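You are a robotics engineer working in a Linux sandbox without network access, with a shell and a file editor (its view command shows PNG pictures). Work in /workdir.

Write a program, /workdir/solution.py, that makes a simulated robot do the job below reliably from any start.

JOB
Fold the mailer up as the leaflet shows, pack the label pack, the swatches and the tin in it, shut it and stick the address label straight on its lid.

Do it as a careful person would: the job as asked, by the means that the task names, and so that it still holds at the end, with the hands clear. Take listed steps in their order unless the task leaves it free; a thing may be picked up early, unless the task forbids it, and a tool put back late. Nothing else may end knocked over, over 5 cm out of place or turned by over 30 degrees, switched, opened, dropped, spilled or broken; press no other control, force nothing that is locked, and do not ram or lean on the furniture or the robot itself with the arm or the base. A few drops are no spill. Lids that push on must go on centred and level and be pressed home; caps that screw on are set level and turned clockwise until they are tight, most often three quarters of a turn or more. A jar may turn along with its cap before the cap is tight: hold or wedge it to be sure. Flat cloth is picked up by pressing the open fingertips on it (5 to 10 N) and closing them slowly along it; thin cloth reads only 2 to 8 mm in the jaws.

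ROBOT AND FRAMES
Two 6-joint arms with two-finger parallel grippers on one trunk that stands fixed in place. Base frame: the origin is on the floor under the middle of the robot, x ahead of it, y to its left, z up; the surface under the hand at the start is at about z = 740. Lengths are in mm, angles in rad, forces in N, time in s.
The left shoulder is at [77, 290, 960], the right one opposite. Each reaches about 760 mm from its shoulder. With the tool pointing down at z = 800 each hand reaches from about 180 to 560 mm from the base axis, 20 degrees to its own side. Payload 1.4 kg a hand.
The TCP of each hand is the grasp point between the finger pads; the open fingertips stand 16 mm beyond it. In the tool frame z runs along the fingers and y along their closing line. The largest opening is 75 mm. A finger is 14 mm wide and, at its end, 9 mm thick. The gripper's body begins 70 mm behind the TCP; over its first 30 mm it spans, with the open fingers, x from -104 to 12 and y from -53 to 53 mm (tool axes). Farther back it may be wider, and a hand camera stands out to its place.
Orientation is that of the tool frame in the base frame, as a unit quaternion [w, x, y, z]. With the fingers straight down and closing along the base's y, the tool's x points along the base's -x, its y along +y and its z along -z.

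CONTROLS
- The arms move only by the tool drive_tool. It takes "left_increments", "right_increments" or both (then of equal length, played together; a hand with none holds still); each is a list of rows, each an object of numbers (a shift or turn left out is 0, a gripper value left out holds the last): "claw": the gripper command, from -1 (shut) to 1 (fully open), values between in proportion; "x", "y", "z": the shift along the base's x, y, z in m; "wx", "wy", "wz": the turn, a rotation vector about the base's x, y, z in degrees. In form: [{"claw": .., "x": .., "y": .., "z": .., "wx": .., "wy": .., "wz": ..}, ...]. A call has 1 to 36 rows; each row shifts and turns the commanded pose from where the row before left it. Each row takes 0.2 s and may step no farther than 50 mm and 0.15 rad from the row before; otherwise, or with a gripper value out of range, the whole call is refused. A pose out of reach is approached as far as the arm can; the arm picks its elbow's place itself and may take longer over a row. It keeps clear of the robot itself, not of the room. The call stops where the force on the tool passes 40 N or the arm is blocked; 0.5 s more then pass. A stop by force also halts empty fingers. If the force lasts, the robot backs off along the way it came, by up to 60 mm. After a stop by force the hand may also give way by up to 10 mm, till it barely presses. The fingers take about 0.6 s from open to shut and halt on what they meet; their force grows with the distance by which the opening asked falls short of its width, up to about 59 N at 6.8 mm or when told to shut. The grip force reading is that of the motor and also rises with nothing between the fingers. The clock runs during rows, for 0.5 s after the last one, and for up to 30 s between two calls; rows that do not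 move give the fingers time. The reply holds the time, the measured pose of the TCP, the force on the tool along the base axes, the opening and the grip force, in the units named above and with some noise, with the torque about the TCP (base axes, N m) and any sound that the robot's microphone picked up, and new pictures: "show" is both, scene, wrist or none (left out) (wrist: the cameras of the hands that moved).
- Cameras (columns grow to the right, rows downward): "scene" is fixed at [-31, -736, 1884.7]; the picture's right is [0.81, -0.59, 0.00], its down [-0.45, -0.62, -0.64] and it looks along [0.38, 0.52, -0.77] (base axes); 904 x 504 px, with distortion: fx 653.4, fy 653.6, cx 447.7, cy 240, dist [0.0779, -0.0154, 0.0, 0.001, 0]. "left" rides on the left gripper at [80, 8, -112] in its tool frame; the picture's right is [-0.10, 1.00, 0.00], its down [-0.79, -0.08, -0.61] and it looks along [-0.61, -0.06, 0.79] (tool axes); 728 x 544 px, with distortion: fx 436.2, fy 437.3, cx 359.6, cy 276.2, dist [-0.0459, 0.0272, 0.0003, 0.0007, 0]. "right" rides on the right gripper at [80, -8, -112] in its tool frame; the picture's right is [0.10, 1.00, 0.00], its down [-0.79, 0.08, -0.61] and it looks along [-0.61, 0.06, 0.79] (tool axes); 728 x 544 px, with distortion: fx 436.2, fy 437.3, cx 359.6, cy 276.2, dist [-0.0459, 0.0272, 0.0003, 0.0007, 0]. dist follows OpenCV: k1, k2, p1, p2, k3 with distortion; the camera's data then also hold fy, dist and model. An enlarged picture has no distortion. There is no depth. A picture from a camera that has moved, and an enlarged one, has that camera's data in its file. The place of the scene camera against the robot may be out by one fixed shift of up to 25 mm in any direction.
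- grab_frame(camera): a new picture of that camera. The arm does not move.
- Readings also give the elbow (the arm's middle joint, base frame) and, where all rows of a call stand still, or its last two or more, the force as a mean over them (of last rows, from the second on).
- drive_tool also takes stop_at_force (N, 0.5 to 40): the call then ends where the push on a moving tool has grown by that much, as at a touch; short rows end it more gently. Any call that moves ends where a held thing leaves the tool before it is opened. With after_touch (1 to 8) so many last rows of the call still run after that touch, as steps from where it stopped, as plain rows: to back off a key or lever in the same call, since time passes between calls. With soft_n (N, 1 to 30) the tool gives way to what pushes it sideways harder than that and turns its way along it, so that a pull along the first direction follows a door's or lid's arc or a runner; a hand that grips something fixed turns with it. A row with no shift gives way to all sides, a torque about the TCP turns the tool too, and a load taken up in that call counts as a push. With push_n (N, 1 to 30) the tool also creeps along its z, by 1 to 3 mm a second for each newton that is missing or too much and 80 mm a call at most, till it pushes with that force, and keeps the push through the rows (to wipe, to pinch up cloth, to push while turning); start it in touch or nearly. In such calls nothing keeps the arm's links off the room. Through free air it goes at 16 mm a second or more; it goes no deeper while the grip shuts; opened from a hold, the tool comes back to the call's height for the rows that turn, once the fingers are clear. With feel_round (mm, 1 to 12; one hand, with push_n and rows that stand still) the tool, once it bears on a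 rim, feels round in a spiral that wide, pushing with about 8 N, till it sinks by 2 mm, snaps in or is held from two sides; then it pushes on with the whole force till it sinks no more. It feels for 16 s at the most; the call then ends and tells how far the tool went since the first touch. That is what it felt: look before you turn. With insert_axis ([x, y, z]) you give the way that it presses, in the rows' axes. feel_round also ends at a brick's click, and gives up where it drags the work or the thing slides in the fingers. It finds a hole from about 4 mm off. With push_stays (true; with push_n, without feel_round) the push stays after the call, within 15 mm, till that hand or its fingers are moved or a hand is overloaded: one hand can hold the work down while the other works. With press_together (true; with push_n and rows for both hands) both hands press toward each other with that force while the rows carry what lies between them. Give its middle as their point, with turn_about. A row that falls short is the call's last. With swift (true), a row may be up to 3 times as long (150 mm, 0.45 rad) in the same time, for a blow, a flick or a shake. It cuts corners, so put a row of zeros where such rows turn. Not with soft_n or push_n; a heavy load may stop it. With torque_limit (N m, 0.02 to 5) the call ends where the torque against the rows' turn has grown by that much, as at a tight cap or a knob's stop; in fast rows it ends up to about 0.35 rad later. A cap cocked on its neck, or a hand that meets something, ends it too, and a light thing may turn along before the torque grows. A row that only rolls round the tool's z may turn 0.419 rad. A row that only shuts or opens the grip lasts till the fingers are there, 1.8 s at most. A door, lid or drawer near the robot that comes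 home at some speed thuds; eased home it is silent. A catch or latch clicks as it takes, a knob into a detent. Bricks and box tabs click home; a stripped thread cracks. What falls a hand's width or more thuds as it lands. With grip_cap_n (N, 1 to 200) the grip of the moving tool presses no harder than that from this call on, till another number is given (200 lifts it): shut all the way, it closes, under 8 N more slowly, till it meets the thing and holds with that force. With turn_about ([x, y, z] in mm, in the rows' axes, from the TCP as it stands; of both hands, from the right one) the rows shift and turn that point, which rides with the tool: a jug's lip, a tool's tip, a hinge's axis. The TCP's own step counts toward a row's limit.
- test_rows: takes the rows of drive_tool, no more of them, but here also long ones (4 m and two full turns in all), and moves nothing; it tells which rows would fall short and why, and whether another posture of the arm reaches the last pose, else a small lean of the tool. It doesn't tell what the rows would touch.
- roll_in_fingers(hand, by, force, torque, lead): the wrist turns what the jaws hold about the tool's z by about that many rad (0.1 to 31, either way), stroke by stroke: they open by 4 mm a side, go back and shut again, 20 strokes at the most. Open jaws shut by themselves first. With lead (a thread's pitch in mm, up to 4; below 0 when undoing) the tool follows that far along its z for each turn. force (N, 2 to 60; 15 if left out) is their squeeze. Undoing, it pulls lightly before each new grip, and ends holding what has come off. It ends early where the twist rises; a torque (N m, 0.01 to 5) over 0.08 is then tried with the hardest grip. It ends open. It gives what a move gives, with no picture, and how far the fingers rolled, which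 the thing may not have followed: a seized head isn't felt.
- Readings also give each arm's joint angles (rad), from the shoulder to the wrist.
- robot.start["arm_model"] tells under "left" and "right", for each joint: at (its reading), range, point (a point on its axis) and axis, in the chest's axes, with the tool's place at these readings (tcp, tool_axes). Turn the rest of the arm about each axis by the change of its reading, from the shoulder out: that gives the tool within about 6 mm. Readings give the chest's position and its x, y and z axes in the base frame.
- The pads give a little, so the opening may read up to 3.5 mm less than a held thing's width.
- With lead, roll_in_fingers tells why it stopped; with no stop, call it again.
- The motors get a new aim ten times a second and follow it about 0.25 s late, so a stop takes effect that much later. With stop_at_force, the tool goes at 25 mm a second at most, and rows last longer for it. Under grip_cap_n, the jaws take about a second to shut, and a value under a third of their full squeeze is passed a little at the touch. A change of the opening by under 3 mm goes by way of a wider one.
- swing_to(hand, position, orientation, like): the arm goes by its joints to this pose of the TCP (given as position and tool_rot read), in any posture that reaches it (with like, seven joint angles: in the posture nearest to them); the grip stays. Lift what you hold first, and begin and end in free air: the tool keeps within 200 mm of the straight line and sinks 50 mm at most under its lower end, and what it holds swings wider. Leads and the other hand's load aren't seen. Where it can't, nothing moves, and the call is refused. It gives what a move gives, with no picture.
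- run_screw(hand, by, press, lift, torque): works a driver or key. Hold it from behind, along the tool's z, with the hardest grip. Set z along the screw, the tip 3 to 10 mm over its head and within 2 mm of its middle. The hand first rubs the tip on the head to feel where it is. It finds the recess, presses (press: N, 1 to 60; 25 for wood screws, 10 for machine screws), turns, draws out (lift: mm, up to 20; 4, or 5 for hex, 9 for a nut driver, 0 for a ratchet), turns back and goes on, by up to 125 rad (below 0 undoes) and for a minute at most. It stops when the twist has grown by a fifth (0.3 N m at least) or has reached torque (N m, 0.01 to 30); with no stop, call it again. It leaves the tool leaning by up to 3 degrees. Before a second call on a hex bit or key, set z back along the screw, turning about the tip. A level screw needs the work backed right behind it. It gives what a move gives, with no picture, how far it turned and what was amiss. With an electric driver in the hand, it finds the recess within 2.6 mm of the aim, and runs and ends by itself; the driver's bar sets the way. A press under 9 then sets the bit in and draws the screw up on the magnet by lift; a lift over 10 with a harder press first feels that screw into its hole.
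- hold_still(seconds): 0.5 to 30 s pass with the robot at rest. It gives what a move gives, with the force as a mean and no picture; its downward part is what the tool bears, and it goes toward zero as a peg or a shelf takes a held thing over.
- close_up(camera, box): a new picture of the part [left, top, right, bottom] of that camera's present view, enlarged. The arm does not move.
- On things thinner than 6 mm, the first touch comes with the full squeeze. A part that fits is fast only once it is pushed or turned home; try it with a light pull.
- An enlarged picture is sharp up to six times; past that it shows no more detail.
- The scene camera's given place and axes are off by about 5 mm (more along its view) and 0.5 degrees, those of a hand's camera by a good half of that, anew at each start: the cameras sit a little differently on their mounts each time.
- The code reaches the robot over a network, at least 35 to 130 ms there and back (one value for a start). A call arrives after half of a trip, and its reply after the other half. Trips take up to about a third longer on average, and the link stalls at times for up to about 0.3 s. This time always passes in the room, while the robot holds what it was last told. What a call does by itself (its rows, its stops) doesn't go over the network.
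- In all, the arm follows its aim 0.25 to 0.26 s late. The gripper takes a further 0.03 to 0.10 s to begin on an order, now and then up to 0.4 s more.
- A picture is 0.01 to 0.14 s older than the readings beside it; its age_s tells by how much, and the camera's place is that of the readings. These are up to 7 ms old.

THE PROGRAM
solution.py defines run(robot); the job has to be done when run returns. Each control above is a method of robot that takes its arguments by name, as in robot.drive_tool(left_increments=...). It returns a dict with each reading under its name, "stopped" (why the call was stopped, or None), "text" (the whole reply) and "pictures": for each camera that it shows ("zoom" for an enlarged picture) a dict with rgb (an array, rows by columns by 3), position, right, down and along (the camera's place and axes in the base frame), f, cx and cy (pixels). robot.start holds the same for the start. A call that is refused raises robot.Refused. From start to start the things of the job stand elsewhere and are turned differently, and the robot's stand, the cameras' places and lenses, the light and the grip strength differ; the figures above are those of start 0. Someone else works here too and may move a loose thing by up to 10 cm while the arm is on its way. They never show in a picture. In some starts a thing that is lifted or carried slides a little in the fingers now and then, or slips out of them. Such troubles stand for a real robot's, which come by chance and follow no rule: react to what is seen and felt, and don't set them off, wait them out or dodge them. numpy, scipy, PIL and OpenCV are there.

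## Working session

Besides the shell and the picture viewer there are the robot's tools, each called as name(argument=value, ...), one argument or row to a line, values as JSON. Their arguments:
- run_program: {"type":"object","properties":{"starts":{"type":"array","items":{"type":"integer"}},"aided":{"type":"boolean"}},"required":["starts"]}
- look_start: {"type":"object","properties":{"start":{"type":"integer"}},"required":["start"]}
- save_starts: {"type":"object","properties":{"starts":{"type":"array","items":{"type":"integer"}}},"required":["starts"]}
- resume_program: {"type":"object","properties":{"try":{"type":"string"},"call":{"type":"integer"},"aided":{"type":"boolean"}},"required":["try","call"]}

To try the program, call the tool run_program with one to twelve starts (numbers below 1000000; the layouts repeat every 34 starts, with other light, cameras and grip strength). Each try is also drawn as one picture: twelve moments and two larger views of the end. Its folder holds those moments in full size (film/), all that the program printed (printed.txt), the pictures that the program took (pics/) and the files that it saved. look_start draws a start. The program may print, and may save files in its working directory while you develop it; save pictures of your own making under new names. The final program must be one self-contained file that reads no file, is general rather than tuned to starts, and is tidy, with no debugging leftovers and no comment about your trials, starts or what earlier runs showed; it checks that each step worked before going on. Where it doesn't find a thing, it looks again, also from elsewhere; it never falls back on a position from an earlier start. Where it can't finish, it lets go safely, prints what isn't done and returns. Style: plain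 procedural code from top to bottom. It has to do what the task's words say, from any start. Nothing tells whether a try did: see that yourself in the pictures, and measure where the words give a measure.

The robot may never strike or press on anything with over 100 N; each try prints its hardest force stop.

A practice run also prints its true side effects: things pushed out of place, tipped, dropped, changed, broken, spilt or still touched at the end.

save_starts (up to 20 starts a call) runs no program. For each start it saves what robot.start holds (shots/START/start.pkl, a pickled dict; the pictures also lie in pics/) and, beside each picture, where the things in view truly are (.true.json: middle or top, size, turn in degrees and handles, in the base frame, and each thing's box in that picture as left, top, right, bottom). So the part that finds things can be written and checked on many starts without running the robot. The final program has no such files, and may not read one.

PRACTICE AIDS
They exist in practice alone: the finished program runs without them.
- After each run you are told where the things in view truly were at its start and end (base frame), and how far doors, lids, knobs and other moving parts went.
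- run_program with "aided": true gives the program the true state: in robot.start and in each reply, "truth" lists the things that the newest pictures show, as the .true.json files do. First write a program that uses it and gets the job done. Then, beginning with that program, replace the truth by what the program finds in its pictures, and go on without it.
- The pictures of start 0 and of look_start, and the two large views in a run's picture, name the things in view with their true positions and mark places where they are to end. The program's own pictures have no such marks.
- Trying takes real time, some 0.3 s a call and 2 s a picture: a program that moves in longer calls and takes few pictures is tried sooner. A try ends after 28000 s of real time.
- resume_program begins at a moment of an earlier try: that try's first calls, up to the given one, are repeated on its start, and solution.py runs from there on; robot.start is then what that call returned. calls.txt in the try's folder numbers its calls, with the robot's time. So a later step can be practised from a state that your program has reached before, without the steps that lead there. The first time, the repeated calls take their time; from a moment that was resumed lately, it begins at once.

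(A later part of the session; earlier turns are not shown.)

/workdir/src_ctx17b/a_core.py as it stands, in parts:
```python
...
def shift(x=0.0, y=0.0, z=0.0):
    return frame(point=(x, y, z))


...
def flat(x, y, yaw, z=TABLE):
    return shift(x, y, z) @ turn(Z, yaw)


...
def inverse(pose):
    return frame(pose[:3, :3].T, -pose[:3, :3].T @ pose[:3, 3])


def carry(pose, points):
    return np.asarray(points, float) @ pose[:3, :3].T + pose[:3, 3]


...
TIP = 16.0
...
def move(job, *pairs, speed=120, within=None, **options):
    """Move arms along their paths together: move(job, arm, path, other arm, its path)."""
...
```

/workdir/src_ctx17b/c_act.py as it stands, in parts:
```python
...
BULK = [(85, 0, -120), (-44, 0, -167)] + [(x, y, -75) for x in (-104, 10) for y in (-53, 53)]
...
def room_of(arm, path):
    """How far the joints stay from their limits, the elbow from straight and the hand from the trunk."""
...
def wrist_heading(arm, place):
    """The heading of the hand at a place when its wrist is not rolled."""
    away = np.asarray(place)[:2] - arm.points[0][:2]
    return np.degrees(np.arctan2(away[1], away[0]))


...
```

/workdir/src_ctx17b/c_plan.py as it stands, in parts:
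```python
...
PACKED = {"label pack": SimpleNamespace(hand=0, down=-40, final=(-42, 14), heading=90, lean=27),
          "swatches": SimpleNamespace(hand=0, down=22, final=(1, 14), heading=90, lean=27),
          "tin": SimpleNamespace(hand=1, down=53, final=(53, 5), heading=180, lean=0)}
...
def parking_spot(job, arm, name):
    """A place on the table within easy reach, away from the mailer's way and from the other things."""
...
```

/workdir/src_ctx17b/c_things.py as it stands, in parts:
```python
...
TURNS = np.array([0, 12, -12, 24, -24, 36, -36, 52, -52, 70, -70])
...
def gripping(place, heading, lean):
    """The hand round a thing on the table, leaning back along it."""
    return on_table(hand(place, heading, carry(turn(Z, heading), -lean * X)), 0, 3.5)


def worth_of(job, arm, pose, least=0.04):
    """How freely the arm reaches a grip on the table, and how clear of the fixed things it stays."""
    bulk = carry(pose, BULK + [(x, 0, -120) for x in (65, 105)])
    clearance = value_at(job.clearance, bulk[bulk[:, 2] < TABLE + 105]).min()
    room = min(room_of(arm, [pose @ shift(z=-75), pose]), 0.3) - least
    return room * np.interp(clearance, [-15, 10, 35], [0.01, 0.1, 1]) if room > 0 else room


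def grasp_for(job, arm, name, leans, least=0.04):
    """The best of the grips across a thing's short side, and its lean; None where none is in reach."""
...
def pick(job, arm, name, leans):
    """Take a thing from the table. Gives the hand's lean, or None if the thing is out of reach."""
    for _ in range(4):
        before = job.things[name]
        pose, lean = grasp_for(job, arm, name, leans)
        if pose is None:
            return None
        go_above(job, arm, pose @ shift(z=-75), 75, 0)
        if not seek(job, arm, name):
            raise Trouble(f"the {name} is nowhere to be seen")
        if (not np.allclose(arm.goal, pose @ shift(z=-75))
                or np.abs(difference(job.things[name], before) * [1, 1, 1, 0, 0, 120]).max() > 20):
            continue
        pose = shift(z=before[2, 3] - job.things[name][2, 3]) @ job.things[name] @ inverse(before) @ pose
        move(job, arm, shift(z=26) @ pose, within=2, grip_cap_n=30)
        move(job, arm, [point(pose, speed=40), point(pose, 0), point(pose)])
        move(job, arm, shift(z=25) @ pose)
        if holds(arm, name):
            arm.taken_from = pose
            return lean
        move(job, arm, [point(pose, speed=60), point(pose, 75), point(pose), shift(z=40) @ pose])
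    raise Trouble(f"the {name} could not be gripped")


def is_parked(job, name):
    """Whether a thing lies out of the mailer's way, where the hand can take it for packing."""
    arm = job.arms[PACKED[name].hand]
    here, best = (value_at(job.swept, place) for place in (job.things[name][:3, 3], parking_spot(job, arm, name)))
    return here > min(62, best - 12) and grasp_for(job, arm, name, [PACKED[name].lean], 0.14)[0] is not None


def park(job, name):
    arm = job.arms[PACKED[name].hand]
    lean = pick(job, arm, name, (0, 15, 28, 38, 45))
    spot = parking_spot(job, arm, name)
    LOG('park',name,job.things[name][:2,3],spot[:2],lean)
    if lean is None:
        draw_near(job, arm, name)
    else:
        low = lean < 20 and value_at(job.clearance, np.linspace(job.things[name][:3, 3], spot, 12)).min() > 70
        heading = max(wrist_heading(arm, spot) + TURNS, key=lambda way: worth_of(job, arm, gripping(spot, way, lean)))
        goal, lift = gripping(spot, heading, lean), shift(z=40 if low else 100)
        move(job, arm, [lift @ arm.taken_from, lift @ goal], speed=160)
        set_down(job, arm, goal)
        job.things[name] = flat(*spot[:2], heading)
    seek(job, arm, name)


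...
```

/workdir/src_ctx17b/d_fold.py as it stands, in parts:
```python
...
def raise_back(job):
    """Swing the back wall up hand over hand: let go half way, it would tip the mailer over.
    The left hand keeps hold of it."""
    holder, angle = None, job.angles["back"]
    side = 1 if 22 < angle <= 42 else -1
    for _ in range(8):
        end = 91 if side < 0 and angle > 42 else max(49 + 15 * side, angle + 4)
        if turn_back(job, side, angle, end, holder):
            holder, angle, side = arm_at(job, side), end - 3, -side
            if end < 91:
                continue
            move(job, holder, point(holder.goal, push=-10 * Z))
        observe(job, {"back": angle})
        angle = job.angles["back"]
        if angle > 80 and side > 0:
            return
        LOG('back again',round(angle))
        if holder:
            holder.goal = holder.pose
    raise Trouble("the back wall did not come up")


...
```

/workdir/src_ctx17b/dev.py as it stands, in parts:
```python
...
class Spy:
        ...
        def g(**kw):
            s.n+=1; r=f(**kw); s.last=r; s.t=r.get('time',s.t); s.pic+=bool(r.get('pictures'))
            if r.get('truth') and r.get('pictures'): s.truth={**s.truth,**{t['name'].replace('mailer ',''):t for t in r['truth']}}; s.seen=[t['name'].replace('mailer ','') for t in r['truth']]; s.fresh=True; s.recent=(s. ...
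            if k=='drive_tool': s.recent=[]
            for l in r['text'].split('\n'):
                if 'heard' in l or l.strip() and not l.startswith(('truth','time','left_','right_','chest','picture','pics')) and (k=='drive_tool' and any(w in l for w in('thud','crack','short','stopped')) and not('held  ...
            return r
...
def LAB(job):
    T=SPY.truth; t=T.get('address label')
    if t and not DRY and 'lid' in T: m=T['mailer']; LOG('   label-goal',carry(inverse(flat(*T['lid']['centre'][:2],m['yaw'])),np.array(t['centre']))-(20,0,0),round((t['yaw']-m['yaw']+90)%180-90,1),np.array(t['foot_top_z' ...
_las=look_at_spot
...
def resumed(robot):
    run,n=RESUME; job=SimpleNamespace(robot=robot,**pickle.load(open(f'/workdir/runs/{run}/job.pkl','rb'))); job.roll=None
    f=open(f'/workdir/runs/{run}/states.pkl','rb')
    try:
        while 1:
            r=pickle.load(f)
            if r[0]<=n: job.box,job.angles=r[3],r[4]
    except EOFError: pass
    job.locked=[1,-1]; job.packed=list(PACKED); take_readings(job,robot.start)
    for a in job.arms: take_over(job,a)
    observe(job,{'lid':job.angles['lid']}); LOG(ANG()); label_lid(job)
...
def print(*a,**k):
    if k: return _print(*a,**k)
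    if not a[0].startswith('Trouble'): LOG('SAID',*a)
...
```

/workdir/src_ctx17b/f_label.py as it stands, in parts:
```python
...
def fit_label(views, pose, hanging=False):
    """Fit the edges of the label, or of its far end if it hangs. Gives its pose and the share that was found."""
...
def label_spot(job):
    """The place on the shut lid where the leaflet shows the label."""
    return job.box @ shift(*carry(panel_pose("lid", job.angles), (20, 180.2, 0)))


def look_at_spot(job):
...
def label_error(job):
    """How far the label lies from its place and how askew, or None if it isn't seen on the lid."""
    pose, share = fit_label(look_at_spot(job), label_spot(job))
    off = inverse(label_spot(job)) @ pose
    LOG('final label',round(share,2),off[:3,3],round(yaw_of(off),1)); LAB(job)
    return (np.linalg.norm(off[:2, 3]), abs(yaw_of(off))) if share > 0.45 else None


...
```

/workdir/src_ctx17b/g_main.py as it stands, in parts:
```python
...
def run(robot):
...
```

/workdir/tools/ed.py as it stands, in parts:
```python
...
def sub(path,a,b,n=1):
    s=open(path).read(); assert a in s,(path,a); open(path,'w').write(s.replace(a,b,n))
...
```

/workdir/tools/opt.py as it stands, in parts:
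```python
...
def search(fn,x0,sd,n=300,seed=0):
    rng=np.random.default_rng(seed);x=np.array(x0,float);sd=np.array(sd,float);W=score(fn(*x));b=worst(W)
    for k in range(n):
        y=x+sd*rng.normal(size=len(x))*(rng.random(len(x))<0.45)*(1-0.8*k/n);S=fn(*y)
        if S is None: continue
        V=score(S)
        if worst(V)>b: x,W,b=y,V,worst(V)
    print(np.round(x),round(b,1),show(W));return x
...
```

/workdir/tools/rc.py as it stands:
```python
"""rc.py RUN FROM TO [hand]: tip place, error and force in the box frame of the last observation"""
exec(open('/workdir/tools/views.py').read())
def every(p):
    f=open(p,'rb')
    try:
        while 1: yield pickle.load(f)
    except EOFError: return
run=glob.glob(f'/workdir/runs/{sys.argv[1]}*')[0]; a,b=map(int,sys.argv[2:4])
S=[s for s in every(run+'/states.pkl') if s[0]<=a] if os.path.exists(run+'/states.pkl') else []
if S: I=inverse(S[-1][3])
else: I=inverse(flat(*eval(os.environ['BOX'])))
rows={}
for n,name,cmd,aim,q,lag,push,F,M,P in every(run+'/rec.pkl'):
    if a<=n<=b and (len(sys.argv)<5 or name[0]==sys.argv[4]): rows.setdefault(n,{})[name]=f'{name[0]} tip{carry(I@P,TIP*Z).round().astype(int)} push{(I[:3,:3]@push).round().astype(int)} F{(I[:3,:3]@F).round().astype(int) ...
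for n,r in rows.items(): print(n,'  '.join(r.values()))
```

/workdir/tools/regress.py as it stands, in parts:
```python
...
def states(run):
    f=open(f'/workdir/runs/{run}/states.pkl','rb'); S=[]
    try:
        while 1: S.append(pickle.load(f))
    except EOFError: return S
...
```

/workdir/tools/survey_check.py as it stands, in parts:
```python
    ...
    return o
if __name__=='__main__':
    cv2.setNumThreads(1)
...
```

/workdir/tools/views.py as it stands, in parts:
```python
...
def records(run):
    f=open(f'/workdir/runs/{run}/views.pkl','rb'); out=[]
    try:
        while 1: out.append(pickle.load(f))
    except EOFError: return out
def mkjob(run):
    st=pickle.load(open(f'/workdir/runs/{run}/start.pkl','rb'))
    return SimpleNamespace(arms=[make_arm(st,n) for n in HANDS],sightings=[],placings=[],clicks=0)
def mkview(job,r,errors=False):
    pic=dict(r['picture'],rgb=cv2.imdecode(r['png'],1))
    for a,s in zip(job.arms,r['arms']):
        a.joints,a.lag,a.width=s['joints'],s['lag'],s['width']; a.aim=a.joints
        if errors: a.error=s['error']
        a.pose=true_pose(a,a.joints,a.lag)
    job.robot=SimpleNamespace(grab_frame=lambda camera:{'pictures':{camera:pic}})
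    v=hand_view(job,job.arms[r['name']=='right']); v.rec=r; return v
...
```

View /workdir/v/a.png

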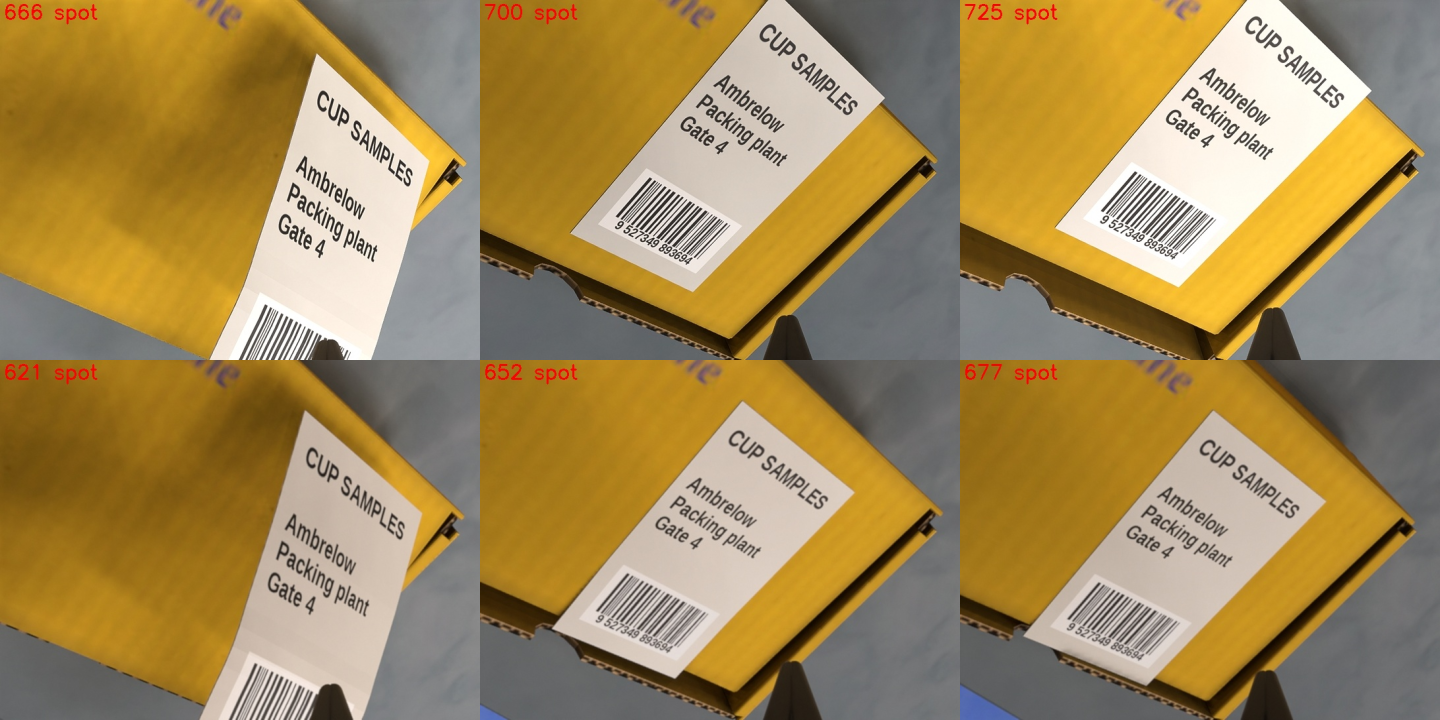

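```bash
cd /workdir && python3 -W ignore tools/rc.py 101_start136 667 687; echo; python3 -W ignore tools/rc.py 101_start150 622 639; python3 -W ignore - <<'E'
exec(open('/workdir/tools/views.py').read())
def every(p):
    f=open(p,'rb')
    try:
        while 1: yield pickle.load(f)
    except EOFError: return
job=mkjob('101_start141'); a=job.arms[0]
for n,name,w,aim,q,lag,push,F,M,P in every('runs/101_start141/rec.pkl'):
    if name=='left' and n in (474,476,477): print(n,'q',q.round(2),'F',F,'M',M.round(2).tolist(),'tip',carry(P,TIP*Z),'z',P[:3,2].round(2).tolist(),'x',P[:3,0].round(2).tolist()); print(carry(P,BULK).round().tolist())
E
grep -l "robot's body" runs/*/log.txt; grep -h "robot's body" runs/09*/log.txt | cut -c1-150; ./sl 101_start141 47 130 150 | grep park; ./sl 101_start141 479 520 150
```

```text
667 l tip[-39  36 208] push[0 0 0] F[2 3 0] w0.3  r tip[ 18 -12 141] push[0 0 0] F[ 1 -2  0] w0.0
668 l tip[-39  35 208] push[0 0 0] F[3 3 0] w0.3  r tip[ 16  -6 152] push[0 0 0] F[-1 -1 -2] w0.0
669 l tip[-39  35 208] push[0 0 0] F[2 2 1] w0.3  r tip[ 17  -5 155] push[0 0 0] F[ 0  0 -1] w0.0
670 l tip[-39  35 208] push[0 0 0] F[2 3 0] w0.3  r tip[ 18  -8 149] push[0 0 0] F[ 1 -2  0] w0.0
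671 l tip[-39  35 208] push[0 0 0] F[2 3 1] w0.3  r tip[ 18  -7 148] push[0 0 0] F[ 1 -1  1] w0.0
672 l tip[-39  35 208] push[0 0 0] F[2 2 0] w0.3  r tip[ 18 -27  93] push[0 0 0] F[2 1 3] w0.0
674 l tip[ 17  33 115] push[0 0 0] F[-4 -2 -1] w0.3  r tip[ 18 -27  93] push[0 0 0] F[0 1 2] w0.0
675 l tip[15 38 72] push[ 0  0 -2] F[-2  0  4] w39.6  r tip[ 19 -33  85] push[0 0 0] F[0 0 0] w0.0
676 l tip[18 33 87] push[0 0 0] F[ 0  1 -2] w39.7  r tip[ 19 -33  85] push[0 0 0] F[0 1 2] w0.0
677 l tip[34 39 71] push[ 0  0 -2] F[0 1 4] w39.6  r tip[ 20 -34  83] push[0 0 0] F[1 0 1] w0.0
678 l tip[35 38 84] push[0 0 0] F[ 0  1 -1] w39.7  r tip[ 20 -34  83] push[0 0 0] F[ 0 -1  1] w0.0
679 l tip[-9 34 68] push[ 0  0 -2] F[0 1 3] w39.7  r tip[ 20 -34  82] push[0 0 0] F[0 1 2] w0.0
680 l tip[-4 37 89] push[0 0 0] F[ 0  0 -1] w39.7  r tip[ 20 -34  82] push[0 0 0] F[0 0 1] w0.0
681 l tip[ -1  38 143] push[0 0 0] F[0 0 0] w39.7  r tip[ 20 -34  82] push[0 0 0] F[0 1 1] w0.0
682 l tip[-305  -19  214] push[0 0 0] F[0 0 1] w39.7  r tip[ 20 -34  82] push[0 0 0] F[0 1 1] w0.0
683 l tip[-304  -20  214] push[0 0 0] F[1 2 1] w39.7  r tip[ 18 -25  97] push[0 0 0] F[ 0  0 -2] w17.8
684 l tip[-304  -20  213] push[0 0 0] F[2 1 1] w39.7  r tip[ 19 -35  77] push[ 0  0 -5] F[-1  1  0] w18.0
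685 l tip[-304  -20  213] push[0 0 0] F[0 1 1] w39.7  r tip[ 20 -38  70] push[ 0  0 -5] F[ 0 -2  2] w18.1
686 l tip[-304  -20  213] push[0 0 0] F[1 1 1] w39.7  r tip[ 22 -31  66] push[ 0  0 -5] F[ 1 -4  1] w18.2
687 l tip[-304  -20  213] push[0 0 0] F[0 2 0] w39.7  r tip[ 22 -36  66] push[ 0  0 -6] F[0 3 2] w35.9

622 l tip[-38  37 203] push[0 0 0] F[2 3 1] w0.0  r tip[ 19 -11 145] push[0 0 0] F[ 0 -2  1] w0.0
623 l tip[-38  37 203] push[0 0 0] F[3 2 1] w0.0  r tip[ 21  -7 147] push[0 0 0] F[ 0 -1  1] w0.0
624 l tip[-38  37 203] push[0 0 0] F[3 3 1] w0.0  r tip[ 22 -28  91] push[0 0 0] F[0 0 3] w0.0
626 l tip[ 17  35 113] push[0 0 0] F[-3 -3  0] w0.0  r tip[ 22 -28  91] push[0 0 0] F[0 0 2] w0.0
627 l tip[16 42 73] push[ 0  0 -2] F[-2  0  4] w39.6  r tip[ 23 -33  84] push[0 0 0] F[1 1 2] w0.0
628 l tip[14 33 81] push[0 0 0] F[-1  1 -2] w39.5  r tip[ 23 -33  84] push[0 0 0] F[1 0 1] w0.0
629 l tip[35 43 70] push[ 0  0 -2] F[-3  0  3] w39.5  r tip[ 23 -33  84] push[0 0 0] F[1 1 2] w0.0
630 l tip[33 37 80] push[0 0 0] F[ 0  0 -2] w39.6  r tip[ 23 -33  84] push[0 0 0] F[0 0 1] w0.0
631 l tip[-9 22 67] push[ 0  0 -2] F[-1 -2  7] w40.0  r tip[ 23 -32  85] push[0 0 0] F[0 0 1] w0.0
632 l tip[-3 29 83] push[0 0 0] F[ 1  0 -2] w39.8  r tip[ 23 -32  85] push[0 0 0] F[0 0 1] w0.0
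633 l tip[  1  32 139] push[0 0 0] F[ 0 -1 -1] w39.8  r tip[ 23 -32  85] push[0 0 0] F[0 0 1] w0.0
634 l tip[-305  -15  214] push[0 0 0] F[-1  2  1] w39.8  r tip[ 23 -32  85] push[0 0 0] F[0 0 2] w0.0
635 l tip[-304  -17  214] push[0 0 0] F[1 3 1] w39.8  r tip[ 19 -26  96] push[0 0 0] F[ 0 -1 -2] w18.4
636 l tip[-304  -17  214] push[0 0 0] F[1 1 2] w39.8  r tip[ 21 -32  78] push[ 0  0 -5] F[-1  1  1] w18.0
637 l tip[-304  -17  213] push[0 0 0] F[0 2 1] w39.8  r tip[ 25 -42  67] push[ 0  0 -5] F[ 0 -2  1] w18.1
638 l tip[-304  -17  213] push[0 0 0] F[0 1 1] w39.8  r tip[ 25 -35  72] push[ 0  0 -5] F[ 1 -3  4] w18.3
639 l tip[-304  -17  213] push[0 0 0] F[0 1 1] w39.8  r tip[ 25 -39  66] push[ 0  0 -6] F[-1  3  3] w35.4
474 q [-0.1 -0.2  2.7  0.2  1.6  0. ] F [ 2.8  0.2 -0.5] M [-0.02, 0.04, -0.07] tip [297.7 332.9 815.8] z [0.46, 0.07, -0.88] x [-0.87, -0.13, -0.47]
[[160.0, 312.0, 896.0], [251.0, 325.0, 998.0], [354.0, 287.0, 945.0], [338.0, 392.0, 945.0], [254.0, 273.0, 891.0], [239.0, 377.0, 892.0]]
476 q [-0.1  0.1  2.6  0.   1.6  0. ] F [-2.3  0.5 14.6] M [-0.34, 1.86, -0.01] tip [311.9 335.  768.5] z [0.38, 0.06, -0.92] x [-0.91, -0.14, -0.39]
[[182.0, 315.0, 861.0], [282.0, 330.0, 954.0], [380.0, 292.0, 893.0], [363.0, 396.0, 893.0], [276.0, 276.0, 848.0], [260.0, 380.0, 849.0]]
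477 q [-0.1  0.1  2.6  0.1  1.6  0. ] F [ 3.4 -0.6  1.6] M [0.01, 0.62, 0.09] tip [307.6 333.8 761.6] z [0.34, 0.05, -0.94] x [-0.93, -0.14, -0.34]
[[183.0, 315.0, 861.0], [287.0, 330.0, 949.0], [382.0, 291.0, 883.0], [366.0, 396.0, 883.0], [276.0, 275.0, 844.0], [260.0, 380.0, 844.0]]
runs/014_start7/log.txt
runs/020_start7/log.txt
runs/021_start7/log.txt
runs/028_start7/log.txt
runs/036_start7/log.txt
runs/045_start7/log.txt
runs/048_start7/log.txt
runs/066_start7/log.txt
runs/087_start22/log.txt
runs/089_start30/log.txt
runs/091_start30/log.txt
runs/093_start16/log.txt
runs/093_start20/log.txt
runs/095_start75/log.txt
runs/095_start76/log.txt
runs/096_start58/log.txt
runs/101_start141/log.txt
[188 361s]    ~ right hand out of reach, approached as far as the arm can: row 1 (row 1: the arm would meet the robot's body; short by 9.0 mm and 0.03
[203 402s]    ~ right hand out of reach, approached as far as the arm can: row 2 (row 2: the arm would meet the robot's body; short by 23.0 mm and 0.0
[221 445s]    ~ right hand out of reach, approached as far as the arm can: row 2 (row 2: the arm would meet the robot's body; short by 23.0 mm and 0.0
[248 500s]    ~ right hand out of reach, approached as far as the arm can: row 1 (row 1: the arm would meet the robot's body; short by 10.0 mm and 0.0
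[263 539s]    ~ right hand out of reach, approached as far as the arm can: row 1 (row 1: the arm would meet the robot's body; short by 7.0 mm and 0.01
[289 593s]    ~ right hand out of reach, approached as far as the arm can: row 1 (row 1: the arm would meet the robot's body; short by 4.0 mm and 0.01
[303 632s]    ~ right hand out of reach, approached as far as the arm can: row 2 (row 2: the arm would meet the robot's body; short by 18.0 mm and 0.0
[319 672s]    ~ right hand out of reach, approached as far as the arm can: row 2 (row 2: the arm would meet the robot's body; short by 12.0 mm and 0.0
[78 133s]    ~ right hand out of reach, approached as far as the arm can: row 11 (row 11: the arm would meet the robot's body; short by 19.0 mm and 0.
[60 98s]    ~ right hand out of reach, approached as far as the arm can: row 10 (row 10: the arm would meet the robot's body; short by 10.0 mm and 0.0
[114 205s]    ~ left hand out of reach, approached as far as the arm can: row 1 (row 1: the arm would meet the robot's body; short by 7.0 mm and 0.017
[132 254s]    ~ left hand out of reach, approached as far as the arm can: row 1 (row 1: the arm would meet the robot's body; short by 21.0 mm and 0.07
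[148 297s]    ~ left hand out of reach, approached as far as the arm can: row 1 (row 1: the arm would meet the robot's body; short by 11.0 mm and 0.05
[170 354s]    ~ left hand out of reach, approached as far as the arm can: row 1 (row 1: the arm would meet the robot's body; short by 5.0 mm and 0.017
[186 405s]    ~ left hand out of reach, approached as far as the arm can: row 1 (row 1: the arm would meet the robot's body; short by 34.0 mm and 0.10
[208 471s]    ~ left hand out of reach, approached as far as the arm can: row 1 (row 1: the arm would meet the robot's body; short by 8.0 mm and 0.017
[222 524s]    ~ left hand out of reach, approached as far as the arm can: row 1 (row 1: the arm would meet the robot's body; short by 44.0 mm and 0.14
[244 594s]    ~ left hand out of reach, approached as far as the arm can: row 1 (row 1: the arm would meet the robot's body; short by 13.0 mm and 0.05
[279 540s]    ~ right hand out of reach, approached as far as the arm can: row 6 (row 6: the arm would meet the robot's body; short by 14.0 mm and 0.0
[298 594s]    ~ right hand out of reach, approached as far as the arm can: row 6 (row 6: the arm would meet the robot's body; short by 10.0 mm and 0.0
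[71 134s]    ~ right hand out of reach, approached as far as the arm can: row 16 (row 16: the arm would meet the robot's body; short by 7.0 mm and 0.0
[59 103s] park label pack [389.8 340.4] [336. 340.] 0
[75 126s] park swatches [308.4 242.3] [512. 340.] 0
[479 832s] TROUBLE pack ('label pack',) the arm was stopped: stopped in row 5 (left hand): the force on the tool passed its limit at 47 N (the reading
[486 840s] ==> (384,2,-90) sh0.79 lid:-2 tuck:2 w-:-1 w+:-3
[502 867s] floor  l:tip[-41.2  -1.6  10.4] err[-1.2 -0.6  0.7] F[ 0.8 -1.   3.4] w44 F=90 B=84 lW=-1 rW~-1 box=[380, 3, 741],-90,t0
[506 871s] in  l:tip[-41.   14.8  13.7] err[1.  0.8 1. ] F[ 1.2  1.3 -0.3] w44 F=90 B=84 lW=-1 rW~-1 box=[378, 7, 741],-91,t0
[509 874s]    truly True [-37.3  14.4  11. ]
[513 880s] ==> (383,6,-91) sh0.77
```

```bash
cd /workdir && python3 -W ignore - <<'E'
exec(open('/workdir/tools/views.py').read())
def every(p):
    f=open(p,'rb')
    try:
        while 1: yield pickle.load(f)
    except EOFError: return
D=[]
for d in sorted(glob.glob('runs/09[5-9]*')+glob.glob('runs/10*')):
    if not os.path.exists(d+'/rec.pkl'): continue
    for n,name,w,aim,q,lag,push,F,M,P in every(d+'/rec.pkl'):
        c=carry(P,BULK[0])
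        if c[0]<212 and c[2]<890 and abs(c[1])<485: D.append((c[0],c[2],c[1],np.linalg.norm(M),np.linalg.norm(push),d[5:],n,name))
print(len(D))
G={}
for x,z,y,m,p,d,n,name in D:
    G.setdefault((int(z//10*10),int(x//10*10)),[]).append((m,d,n))
xs=range(120,211,10); print('    ',' '.join(f'{x:>8}' for x in xs))
for z in range(880,779,-10): print(z,' '.join(f"{len(G[z,x]):3}/{max(G[z,x])[0]:4.1f}" if (z,x) in G else '        ' for x in xs))
print([(round(x),round(y),round(z),round(m,1),d,n) for x,z,y,m,p,d,n,name in D if x<200 and z<850][:40])
for n,T,Dm,box,ang,seen in every('runs/101_start141/states.pkl'):
    if n<490 and 'label pack' in seen: print(n,T['label pack']['centre'],T['label pack']['yaw'],end='; ')
E
```

```text
220
          120      130      140      150      160      170      180      190      200      210
880                                                                  2/ 0.1   3/ 0.1   1/ 0.0
870                                                                           7/ 0.1   5/ 0.1
860                                                         6/ 1.9  11/ 0.1  37/ 0.7  11/ 0.6
850                                                         4/ 0.1  21/ 0.7  40/ 0.6   5/ 0.4
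840                                                                  1/ 0.1   3/ 0.1         
830                                                         1/ 0.1   5/ 0.1   1/ 0.1   1/ 0.0
820                                                                  1/ 0.0   1/ 0.1         
810                                                                 13/ 0.1                  
800                                                                  2/ 0.1   4/ 0.1   4/ 0.1
790                                                                           1/ 0.1   1/ 0.1
780                                                                                          
[(197, 317, 832, np.float64(0.1), '095_start73', 480), (196, -314, 818, np.float64(0.1), '095_start76', 279), (197, -314, 817, np.float64(0.1), '095_start76', 280), (197, -314, 817, np.float64(0.0), '095_start76', 281), (197, -314, 817, np.float64(0.0), '095_start76', 282), (197, -314, 817, np.float64(0.0), '095_start76', 283), (197, -314, 817, np.float64(0.0), '095_start76', 284), (197, -314, 817, np.float64(0.0), '095_start76', 285), (197, -315, 810, np.float64(0.0), '095_start76', 298), (199, -314, 810, np.float64(0.0), '095_start76', 299), (199, -314, 810, np.float64(0.0), '095_start76', 300), (199, -314, 810, np.float64(0.0), '095_start76', 301), (199, -314, 810, np.float64(0.0), '095_start76', 302), (199, -314, 810, np.float64(0.0), '095_start76', 303), (199, -314, 810, np.float64(0.0), '095_start76', 304), (198, -319, 801, np.float64(0.1), '095_start76', 318), (198, 349, 832, np.float64(0.0), '095_start81', 465), (195, 326, 841, np.float64(0.1), '096_start52', 470), (199, 314, 839, np.float64(0.0), '096_start62', 474), (190, 299, 830, np.float64(0.1), '098_start69', 522), (197, 365, 831, np.float64(0.0), '099_start38',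 469), (191, 317, 832, np.float64(0.0), '101_start141', 493), (197, 316, 830, np.float64(0.0), '101_start150', 442)]
50 [383.0, 343.0, 748.0] -179.0; 67 [323.0, 339.0, 748.0] -172.0; 83 [323.0, 339.0, 748.0] -172.0; 94 [323.0, 339.0, 748.0] -172.0; 102 [323.0, 339.0, 748.0] -172.0; 114 [323.0, 339.0, 748.0] -172.0; 126 [323.0, 339.0, 748.0] -172.0; 138 [323.0, 339.0, 748.0] -172.0; 159 [323.0, 339.0, 748.0] -172.0; 173 [323.0, 339.0, 748.0] -172.0; 187 [323.0, 339.0, 748.0] -172.0; 199 [323.0, 339.0, 748.0] -172.0; 212 [323.0, 339.0, 748.0] -172.0; 224 [323.0, 339.0, 748.0] -172.0; 237 [323.0, 339.0, 748.0] -172.0; 247 [323.0, 339.0, 748.0] -172.0; 263 [323.0, 339.0, 748.0] -172.0; 274 [323.0, 339.0, 748.0] -172.0; 285 [323.0, 339.0, 748.0] -172.0; 302 [323.0, 339.0, 748.0] -172.0; 313 [323.0, 339.0, 748.0] -172.0; 335 [323.0, 339.0, 748.0] -172.0; 356 [323.0, 339.0, 748.0] -172.0; 392 [323.0, 339.0, 748.0] -172.0; 425 [323.0, 339.0, 748.0] -172.0; 461 [323.0, 339.0, 748.0] -172.0; 472 [323.0, 339.0, 748.0] -172.0; 486 [323.0, 339.0, 748.0] -172.0; 
```

```bash
cd /workdir && python3 - <<'E'
exec(open('/workdir/tools/ed.py').read())
sub('c_things.py','''    room = min(room_of(arm, [pose @ shift(z=-75), pose]), 0.3) - least
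''','''    camera_room = max(bulk[0, 0] - 192, bulk[0, 2] - 866) / 150
    room = min(room_of(arm, [pose @ shift(z=-75), pose]), camera_room, 0.3) - least
''')
sub('c_things.py','''        move(job, arm, shift(z=26) @ pose, within=2, grip_cap_n=30)''','''        move(job, arm, [shift(z=60) @ pose, shift(z=26) @ pose], within=2, grip_cap_n=30)''')
sub('c_things.py','''        heading = max(wrist_heading(arm, spot) + TURNS, key=lambda way: worth_of(job, arm, gripping(spot, way, lean)))
''','''        heading = max(wrist_heading(arm, spot) + TURNS, key=lambda way: min(
            worth_of(job, arm, gripping(spot, way, either)) for either in (lean, PACKED[name].lean)))
''')
E
python3 -W ignore - <<'E'
exec(open('/workdir/tools/views.py').read())
import re
def every(p):
    f=open(p,'rb')
    try:
        while 1: yield pickle.load(f)
    except EOFError: return
for d in sorted(glob.glob('runs/09[689]*start*')+glob.glob('runs/10*')):
    try: L=open(d+'/log.txt').read().split('\n')
    except: continue
    k=[i for i,l in enumerate(L) if '] down ' in l]
    if len(k)!=1: continue
    k=k[0]; n=int(L[k][1:].split()[0]); g=lambda l:[float(x) for x in re.search(r'label-goal \[(.*?)\]',l).group(1).split()]
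    G=[l for l in L[k:] if 'label-goal' in l]
    S=list(every(d+'/states.pkl')); b=[s for s in S if s[0]<=n][-1]; a=[s for s in S if s[0]>n]
    if not a: continue
    a=a[0]; I=inverse(b[3]); box=re.search(r'box=\[(.*?)\],(\S+),',L[k]); m=np.array([float(x) for x in box.group(1).split(',')])
    mv=(I[:3,:3]@(np.array(a[1]['mailer']['centre'])-m))[:2]; pre=carry(I@b[2],m)[:2]
    R=[(r[0],r[1],carry(I@r[-1],TIP*Z),r[6]) for r in every(d+'/rec.pkl') if n-1<=r[0]<n+12]
    l=[r[2][1] for r in R if r[1]=='left' and r[3].any()][:3]; r0=[r[2] for r in R if r[1]=='right']
    print(d[6:].replace('start','').ljust(7),re.findall(r'B[=~](\S+) L[=~](\S+)',L[k]),f'pre{pre[1]:3.0f} down {g(G[0])[1]:5.1f} fin {g(G[-1])[1]:5.1f} boxmove',mv.round(),'B',round(a[1]['back wall']['now']),'L',round(a[1]['lid']['now']),'left v',np.round(l).astype(int),'right',r0[0][1:].round().astype(int),r0[-1][1:].round().astype(int))
E
```

```text
96_41   [('84', '93')] pre  3 down  -0.1 fin  -2.3 boxmove [-2. -3.] B 84 L 95 left v [39 44 43] right [-30  85] [-30  76]
96_52   [('86', '82')] pre  2 down  -1.5 fin  -3.9 boxmove [2. 4.] B 86 L 82 left v [38 41 32] right [-34  97] [-36  84]
96_55   [('84', '75')] pre  1 down   1.2 fin   0.3 boxmove [ 2. -7.] B 84 L 72 left v [45 49 36] right [-23 112] [-31  91]
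96_57   [('86', '88')] pre  2 down  -1.1 fin  -3.1 boxmove [-0. -4.] B 88 L 95 left v [38 36 36] right [-29  87] [-33  76]
96_58   [('84', '93')] pre  3 down   0.2 fin  -1.5 boxmove [ 1. -5.] B 84 L 98 left v [41 47 23] right [-29  85] [-30  76]
96_61   [('84', '87')] pre  2 down   2.7 fin   0.5 boxmove [ 2. -8.] B 84 L 87 left v [37 39 34] right [-25  92] [-32  75]
96_62   [('84', '98')] pre  1 down   2.7 fin   0.1 boxmove [-1.  1.] B 84 L 99 left v [42 44 22] right [-30  79] [-28  75]
96_66   [('87', '95')] pre  2 down   1.1 fin  -0.8 boxmove [0. 0.] B 85 L 97 left v [11 12 32] right [-32  77] [-29  75]
96_67   [('83', '90')] pre  2 down   0.7 fin  -0.2 boxmove [-1.  0.] B 83 L 91 left v [49 51 48] right [-26  88] [-21  89]
98_110  [('84', '87')] pre  1 down   2.6 fin  -0.0 boxmove [-1. -2.] B 84 L 89 left v [45 48 46] right [-26  93] [-22  89]
98_55   [('85', '82')] pre  4 down   0.8 fin   2.7 boxmove [  3. -10.] B 85 L 96 left v [36 40 33] right [-24  98] [-31  80]
98_67   [('84', '80')] pre  4 down   1.8 fin   5.5 boxmove [ -1. -12.] B 86 L 89 left v [38 42 36] right [-21 103] [-31  84]
98_69   [('84', '96')] pre  1 down   5.5 fin   3.8 boxmove [ 2. -2.] B 84 L 98 left v [39 44 20] right [-27  80] [-25  76]
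98_77   [('86', '87')] pre  2 down   0.4 fin  -1.8 boxmove [-0. -4.] B 89 L 92 left v [33 37 38] right [-32  88] [-32  75]
99_108  [('84', '82')] pre  4 down  -1.7 fin  -4.7 boxmove [ 1. -7.] B 84 L 95 left v [39 38 33] right [-28 102] [-40  79]
99_132  [('84', '86')] pre  2 down   2.0 fin   0.5 boxmove [-3. -9.] B 87 L 94 left v [37 34 38] right [-25  96] [-25  87]
99_38   [('85', '83')] pre  3 down   1.0 fin  -0.3 boxmove [ 1. -7.] B 85 L 83 left v [39 42 34] right [-27  97] [-33  80]
99_46   [('84', '84')] pre  3 down   2.2 fin  -0.5 boxmove [ 1. -2.] B 86 L 96 left v [38 43 37] right [-23  95] [-29  80]
99_49   [('84', '95')] pre  2 down   0.4 fin  -1.3 boxmove [-1. -2.] B 84 L 98 left v [41 14 26] right [-31  80] [-29  76]
99_56   [('84', '85')] pre  3 down   1.6 fin   0.3 boxmove [-1. -7.] B 84 L 96 left v [42 45 37] right [-26  95] [-32  80]
00_36   [('85', '82')] pre  4 down  -1.1 fin   4.3 boxmove [  3. -13.] B 85 L 96 left v [38 37 32] right [-28  98] [-35  81]
00_42   [('85', '82')] pre  2 down   2.2 fin   0.1 boxmove [-1. -1.] B 85 L 90 left v [42 47 45] right [-24  96] [-24  89]
00_45   [('84', '93')] pre  2 down  -0.6 fin  -2.5 boxmove [-1.  1.] B 86 L 96 left v [36 40 40] right [-32  84] [-32  76]
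00_59   [('84', '87')] pre -1 down  -3.1 fin  -4.6 boxmove [-0. -1.] B 86 L 97 left v [38 40 33] right [-33  92] [-39  77]
00_60   [('84', '86')] pre  2 down   0.3 fin  -2.7 boxmove [ 3. -6.] B 84 L 96 left v [37 41 33] right [-28  93] [-34  78]
00_78   [('84', '96')] pre  1 down   2.7 fin   1.7 boxmove [-1. -2.] B 84 L 96 left v [42 45 41] right [-25  79] [-25  74]
01_136  [('84', '86')] pre  2 down   2.7 fin   9.2 boxmove [ 1. -2.] B 86 L 96 left v [38 39 34] right [-27  93] [-35  77]
01_139  [('84', '84')] pre  3 down  -2.1 fin  -3.6 boxmove [  3. -11.] B 87 L 96 left v [38 42 35] right [-30  96] [-38  79]
01_141  [('85', '93')] pre -0 down   3.4 fin   0.8 boxmove [-1.  3.] B 85 L 94 left v [40 43 48] right [-30  82] [-31  75]
01_149  [('84', '87')] pre  1 down  -1.7 fin  -3.4 boxmove [-2. -0.] B 87 L 95 left v [38 38 37] right [-32  93] [-39  76]
01_150  [('84', '88')] pre  2 down  -0.9 fin -10.5 boxmove [-1. -2.] B 84 L 99 left v [42 43 22] right [-28  91] [-32  78]
01_152  [('84', '88')] pre  2 down   0.8 fin  -0.5 boxmove [ 1. -4.] B 84 L 88 left v [38 40 34] right [-28  90] [-34  76]
01_153  [('84', '95')] pre  1 down   1.0 fin  -1.8 boxmove [-1. -1.] B 84 L 99 left v [35 18 22] right [-30  81] [-29  74]
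01_156  [('84', '95')] pre  1 down   0.5 fin  -2.0 boxmove [-0. -1.] B 84 L 99 left v [40 44 48] right [-31  82] [-29  75]
```

```bash
cd /workdir && cat > tools/end_check.py <<'E'
exec(open('/workdir/tools/views.py').read())
import multiprocessing as mp
def one(run):
    try: R=[r for r in records(run) if r['tag']=='end']
    except Exception: return ''
    job=mkjob(run); o=run[1:].replace('start','')
    for k in range(0,len(R)-1,2):
        V=[mkview(job,r,True) for r in R[k:k+2]]; job.box,job.angles=R[k]['box'],R[k]['angles']; spot=label_spot(job); o+=' |'
        F=[fit_label(V,spot@shift(y=y)) for y in (0,-9,9)]
        best=max(F,key=lambda f:f[1]); e=inverse(spot)@best[0]
        o+=' '+'/'.join(f'{f[1]:.2f}' for f in F)+f' {e[:3,3].round().astype(int)}'
    return o if R else ''
if __name__=='__main__':
    cv2.setNumThreads(1)
    runs=[d.split('/')[-1] for p in sys.argv[1:] for d in sorted(glob.glob('/workdir/runs/'+p))]
    with mp.Pool(2) as p: print('\n'.join(o for o in p.map(one,runs,1) if o))
E
time python3 -W ignore tools/end_check.py '09[89]*' '10*'
```

```text
98_110 | 0.91/0.91/0.91 [2 1 0] | 0.91/0.91/0.91 [3 1 0]
98_55 | 0.83/0.83/0.82 [3 6 0] | 0.91/0.91/0.91 [5 5 0]
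98_67 | 0.82/0.82/0.82 [2 9 3] | 0.69/0.69/0.85 [3 8 2]
98_69 | 0.82/0.82/0.82 [ 2  3 -6] | 0.82/0.82/0.82 [-2  6 -1]
98_77 | 0.84/0.84/0.84 [ 0 -1 -2] | 0.84/0.84/0.84 [ 2  0 -5]
99_108 | 0.91/0.91/0.91 [ 4 -1  2] | 0.95/0.95/0.95 [3 0 1]
99_132 | 1.00/1.00/1.00 [-2  2  2] | 0.89/0.89/0.89 [-1  1  0]
99_38 | 0.82/0.82/0.82 [ 4  2 -1] | 0.82/0.82/0.82 [ 7  0 -5]
99_46 | 0.83/0.83/0.83 [ 9  0 -4] | 0.82/0.82/0.82 [10 -1 -5]
99_49 | 0.90/0.91/0.90 [ 3 -1 -1] | 0.86/0.86/0.86 [ 5 -1 -3]
99_56 | 0.98/0.98/0.98 [1 2 2] | 0.82/0.82/0.82 [ 4  3 -2]
00_36 | 0.81/0.81/0.81 [ 4  4 -8] | 0.82/0.82/0.82 [ 3  4 -6]
00_42 | 0.88/0.88/0.88 [ 3  2 -2] | 0.84/0.84/0.84 [ 4  0 -4]
00_45 | 0.92/0.92/0.92 [1 0 0] | 0.82/0.82/0.82 [ 3  1 -1]
00_59 | 1.00/1.00/1.00 [ 4 -3  0] | 0.91/0.91/0.91 [ 5 -4 -1]
00_60 | 0.92/0.93/0.92 [ 1 -1 -1] | 0.91/0.91/0.91 [ 2 -2 -2]
00_78 | 1.00/1.00/1.00 [2 2 0] | 0.91/0.91/0.91 [1 2 0]
01_136 | 0.82/0.82/0.82 [ 2 11  0] | 0.51/0.51/0.88 [ 2 11  0]
01_139 | 0.86/0.86/0.86 [ 4 -1  0] | 0.82/0.82/0.82 [ 4 -1 -1]
01_141 | 0.95/0.95/0.95 [-2  1  1] | 0.89/0.88/0.88 [ 0  1 -2]
01_149 | 0.91/0.91/0.91 [ 4 -1  0] | 0.82/0.82/0.82 [ 4  0 -1]
01_150 | 1.00/1.00/1.00 [ 3 -9  1] | 0.89/0.89/0.89 [ 4 -9  0]
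01_152 | 0.90/0.90/0.90 [-1  1  0] | 0.82/0.82/0.82 [-1  1 -1]
01_153 | 0.88/0.88/0.88 [5 1 0] | 0.93/0.94/0.93 [4 1 1]
01_156 | 1.00/1.00/1.00 [0 0 1] | 0.99/0.99/0.99 [0 0 1]
real	0m30.667s
user	0m50.172s
sys	0m2.758s
```

```bash
cd /workdir && python3 - <<'E'
exec(open('/workdir/tools/ed.py').read())
sub('f_label.py','''    pose, share = fit_label(look_at_spot(job), label_spot(job))
    off = inverse(label_spot(job)) @ pose
''','''    views, spot = look_at_spot(job), label_spot(job)
    pose, share = max((fit_label(views, spot @ shift(y=along)) for along in (0, -9, 9)), key=lambda fit: fit[1])
    off = inverse(spot) @ pose
''')
E
ls v/job*.pkl | paste -sd' '; cat dr; cat > tools/park_check.py <<'E'
exec(open('/workdir/tools/views.py').read())
import multiprocessing as mp
def one(run):
    j=pickle.load(open(f'/workdir/runs/{run}/job.pkl','rb')); job=SimpleNamespace(**j); o=run[1:].replace('start','')
    for name in PACKED:
        arm=job.arms[PACKED[name].hand]
        if is_parked(job,name): continue
        pose,lean=grasp_for(job,arm,name,(0,15,28,38,45))
        if pose is None: o+=f' | {name[:3]} draw {job.things[name][:2,3].round()}'; lean=45
        spot=parking_spot(job,arm,name)
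        heading = max(wrist_heading(arm, spot) + TURNS, key=lambda way: min(worth_of(job, arm, gripping(spot, way, either)) for either in (lean, PACKED[name].lean)))
        w=worth_of(job, arm, gripping(spot, heading, lean))
        ok=[]
        for dx,dh in ((-10,-6),(-10,6),(10,0),(0,0)):
            job.things[name]=flat(spot[0]+dx,spot[1],heading+dh); ok.append(int(is_parked(job,name)))
        o+=f' | {name[:3]} l{lean} {spot[:2].astype(int)} h{heading:.0f} w{w:.2f} {"" if all(ok) else ok}'
    return o
if __name__=='__main__':
    cv2.setNumThreads(1)
    runs={}
    for p in sys.argv[1:]:
        for d in sorted(glob.glob('/workdir/runs/'+p)):
            if os.path.exists(d+'/job.pkl'): runs[int(d.split('start')[-1])%34]=d.split('/')[-1]
    with mp.Pool(2) as p: print('\n'.join(p.map(one,[runs[k] for k in sorted(runs)],1)))
E
time python3 -W ignore tools/park_check.py '09[5-9]*' '10*'
```

```text
v/job10.pkl v/job11.pkl v/job12.pkl v/job13.pkl v/job16.pkl v/job2.pkl v/job20.pkl v/job22.pkl v/job25.pkl v/job26.pkl v/job29.pkl v/job30.pkl v/job4.pkl v/job7.pkl v/job75.pkl v/job8.pkl v/job9.pkl
#!/bin/bash
cd /workdir; export OMP_NUM_THREADS=1
for n in "$@"; do (JOB=/workdir/v/job$n.pkl python3 -W ignore tools/dry.py $n 2>&1 | grep -E '!!|EXC|time|rror|Trouble' | sed 's/STAGES.//' | tail -12 > /tmp/dr$n.txt) & done; wait
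for n in "$@"; do echo "# $n"; cat /tmp/dr$n.txt; done
01_136 | lab l0 [512 300] h36 w0.26 
98_69 | lab l28 [512 284] h-2 w0.26  | swa l0 [336 296] h51 w0.26 
00_36 | swa l0 [440 360] h79 w0.26 
01_139 | lab l0 [512 264] h65 w0.12  | tin l0 [ 332 -428] h-77 w0.26 
99_38 | swa l0 [332 424] h49 w0.26 
01_141 | lab l0 [336 340] h44 w0.26  | swa l0 [512 340] h41 w0.26 
99_108 | swa draw [641. 207.] | swa l45 [512 300] h0 w0.26  | tin l0 [ 336 -364] h-13 w0.26 
96_41 | lab l0 [412 284] h-73 w0.26  | tin l0 [ 332 -428] h-25 w0.26 
00_42
98_77 | lab l0 [508 364] h44 w0.26  | tin l0 [ 512 -272] h40 w0.26 
00_78 | lab l15 [512 308] h1 w0.26  | swa l0 [340 292] h50 w0.26  | tin l15 [ 352 -372] h-14 w0.26 
00_45 | lab l0 [400 332] h5 w0.26 
99_46 | lab l0 [512 332] h56 w0.26  | swa l0 [368 332] h18 w0.26 
01_149 | lab l0 [344 364] h49 w0.26  | tin l15 [ 336 -332] h63 w0.26 
01_150 | swa l0 [344 324] h41 w0.26 
99_49 | lab l0 [496 300] h0 w0.26  | swa l0 [356 304] h37 w0.26  | tin l45 [ 496 -356] h-77 w0.26 
01_152 | swa l0 [512 332] h40 w0.26  | tin l38 [ 348 -312] h68 w0.22 
01_153 | swa l0 [512 328] h40 w0.26  | tin l0 [ 376 -368] h-12 w0.26 
96_52 | swa l0 [332 348] h62 w0.26 
96_53 | swa l0 [448 332] h5 w0.26  | tin l0 [ 512 -352] h29 w0.26 
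01_156 | tin l45 [ 352 -276] h75 w0.19 
98_55 | swa l0 [512 316] h-50 w0.26 
99_56 | lab l0 [512 332] h40 w0.26  | swa l0 [384 332] h6 w0.26  | tin l15 [ 396 -400] h-87 w0.26 
96_57 | swa l0 [344 312] h54 w0.26 
96_58 | swa l0 [476 308] h1 w0.26 
00_59 | lab l15 [512 332] h4 w0.26  | swa l38 [396 332] h29 w0.26  | tin l0 [ 464 -368] h-10 w0.26 
00_60 | tin l0 [ 336 -336] h-7 w0.26 
96_61 | lab l0 [352 356] h35 w0.26  | tin l28 [ 396 -364] h59 w0.26 
96_62 | swa l0 [336 324] h57 w0.26 
96_63
99_132 | lab l0 [332 512] h50 w0.26  | swa l0 [432 436] h20 w0.26 
97_65 | tin l0 [ 512 -332] h-40 w0.26 
96_66 | lab l45 [348 324] h57 w0.26  | tin l0 [ 396 -372] h-12 w0.26 
98_67 | lab l0 [512 332] h74 w0.26  | swa l0 [376 328] h5 w0.26  | tin l0 [ 332 -404] h-21 w0.26 
real	0m41.734s
user	1m17.112s
sys	0m1.998s
```

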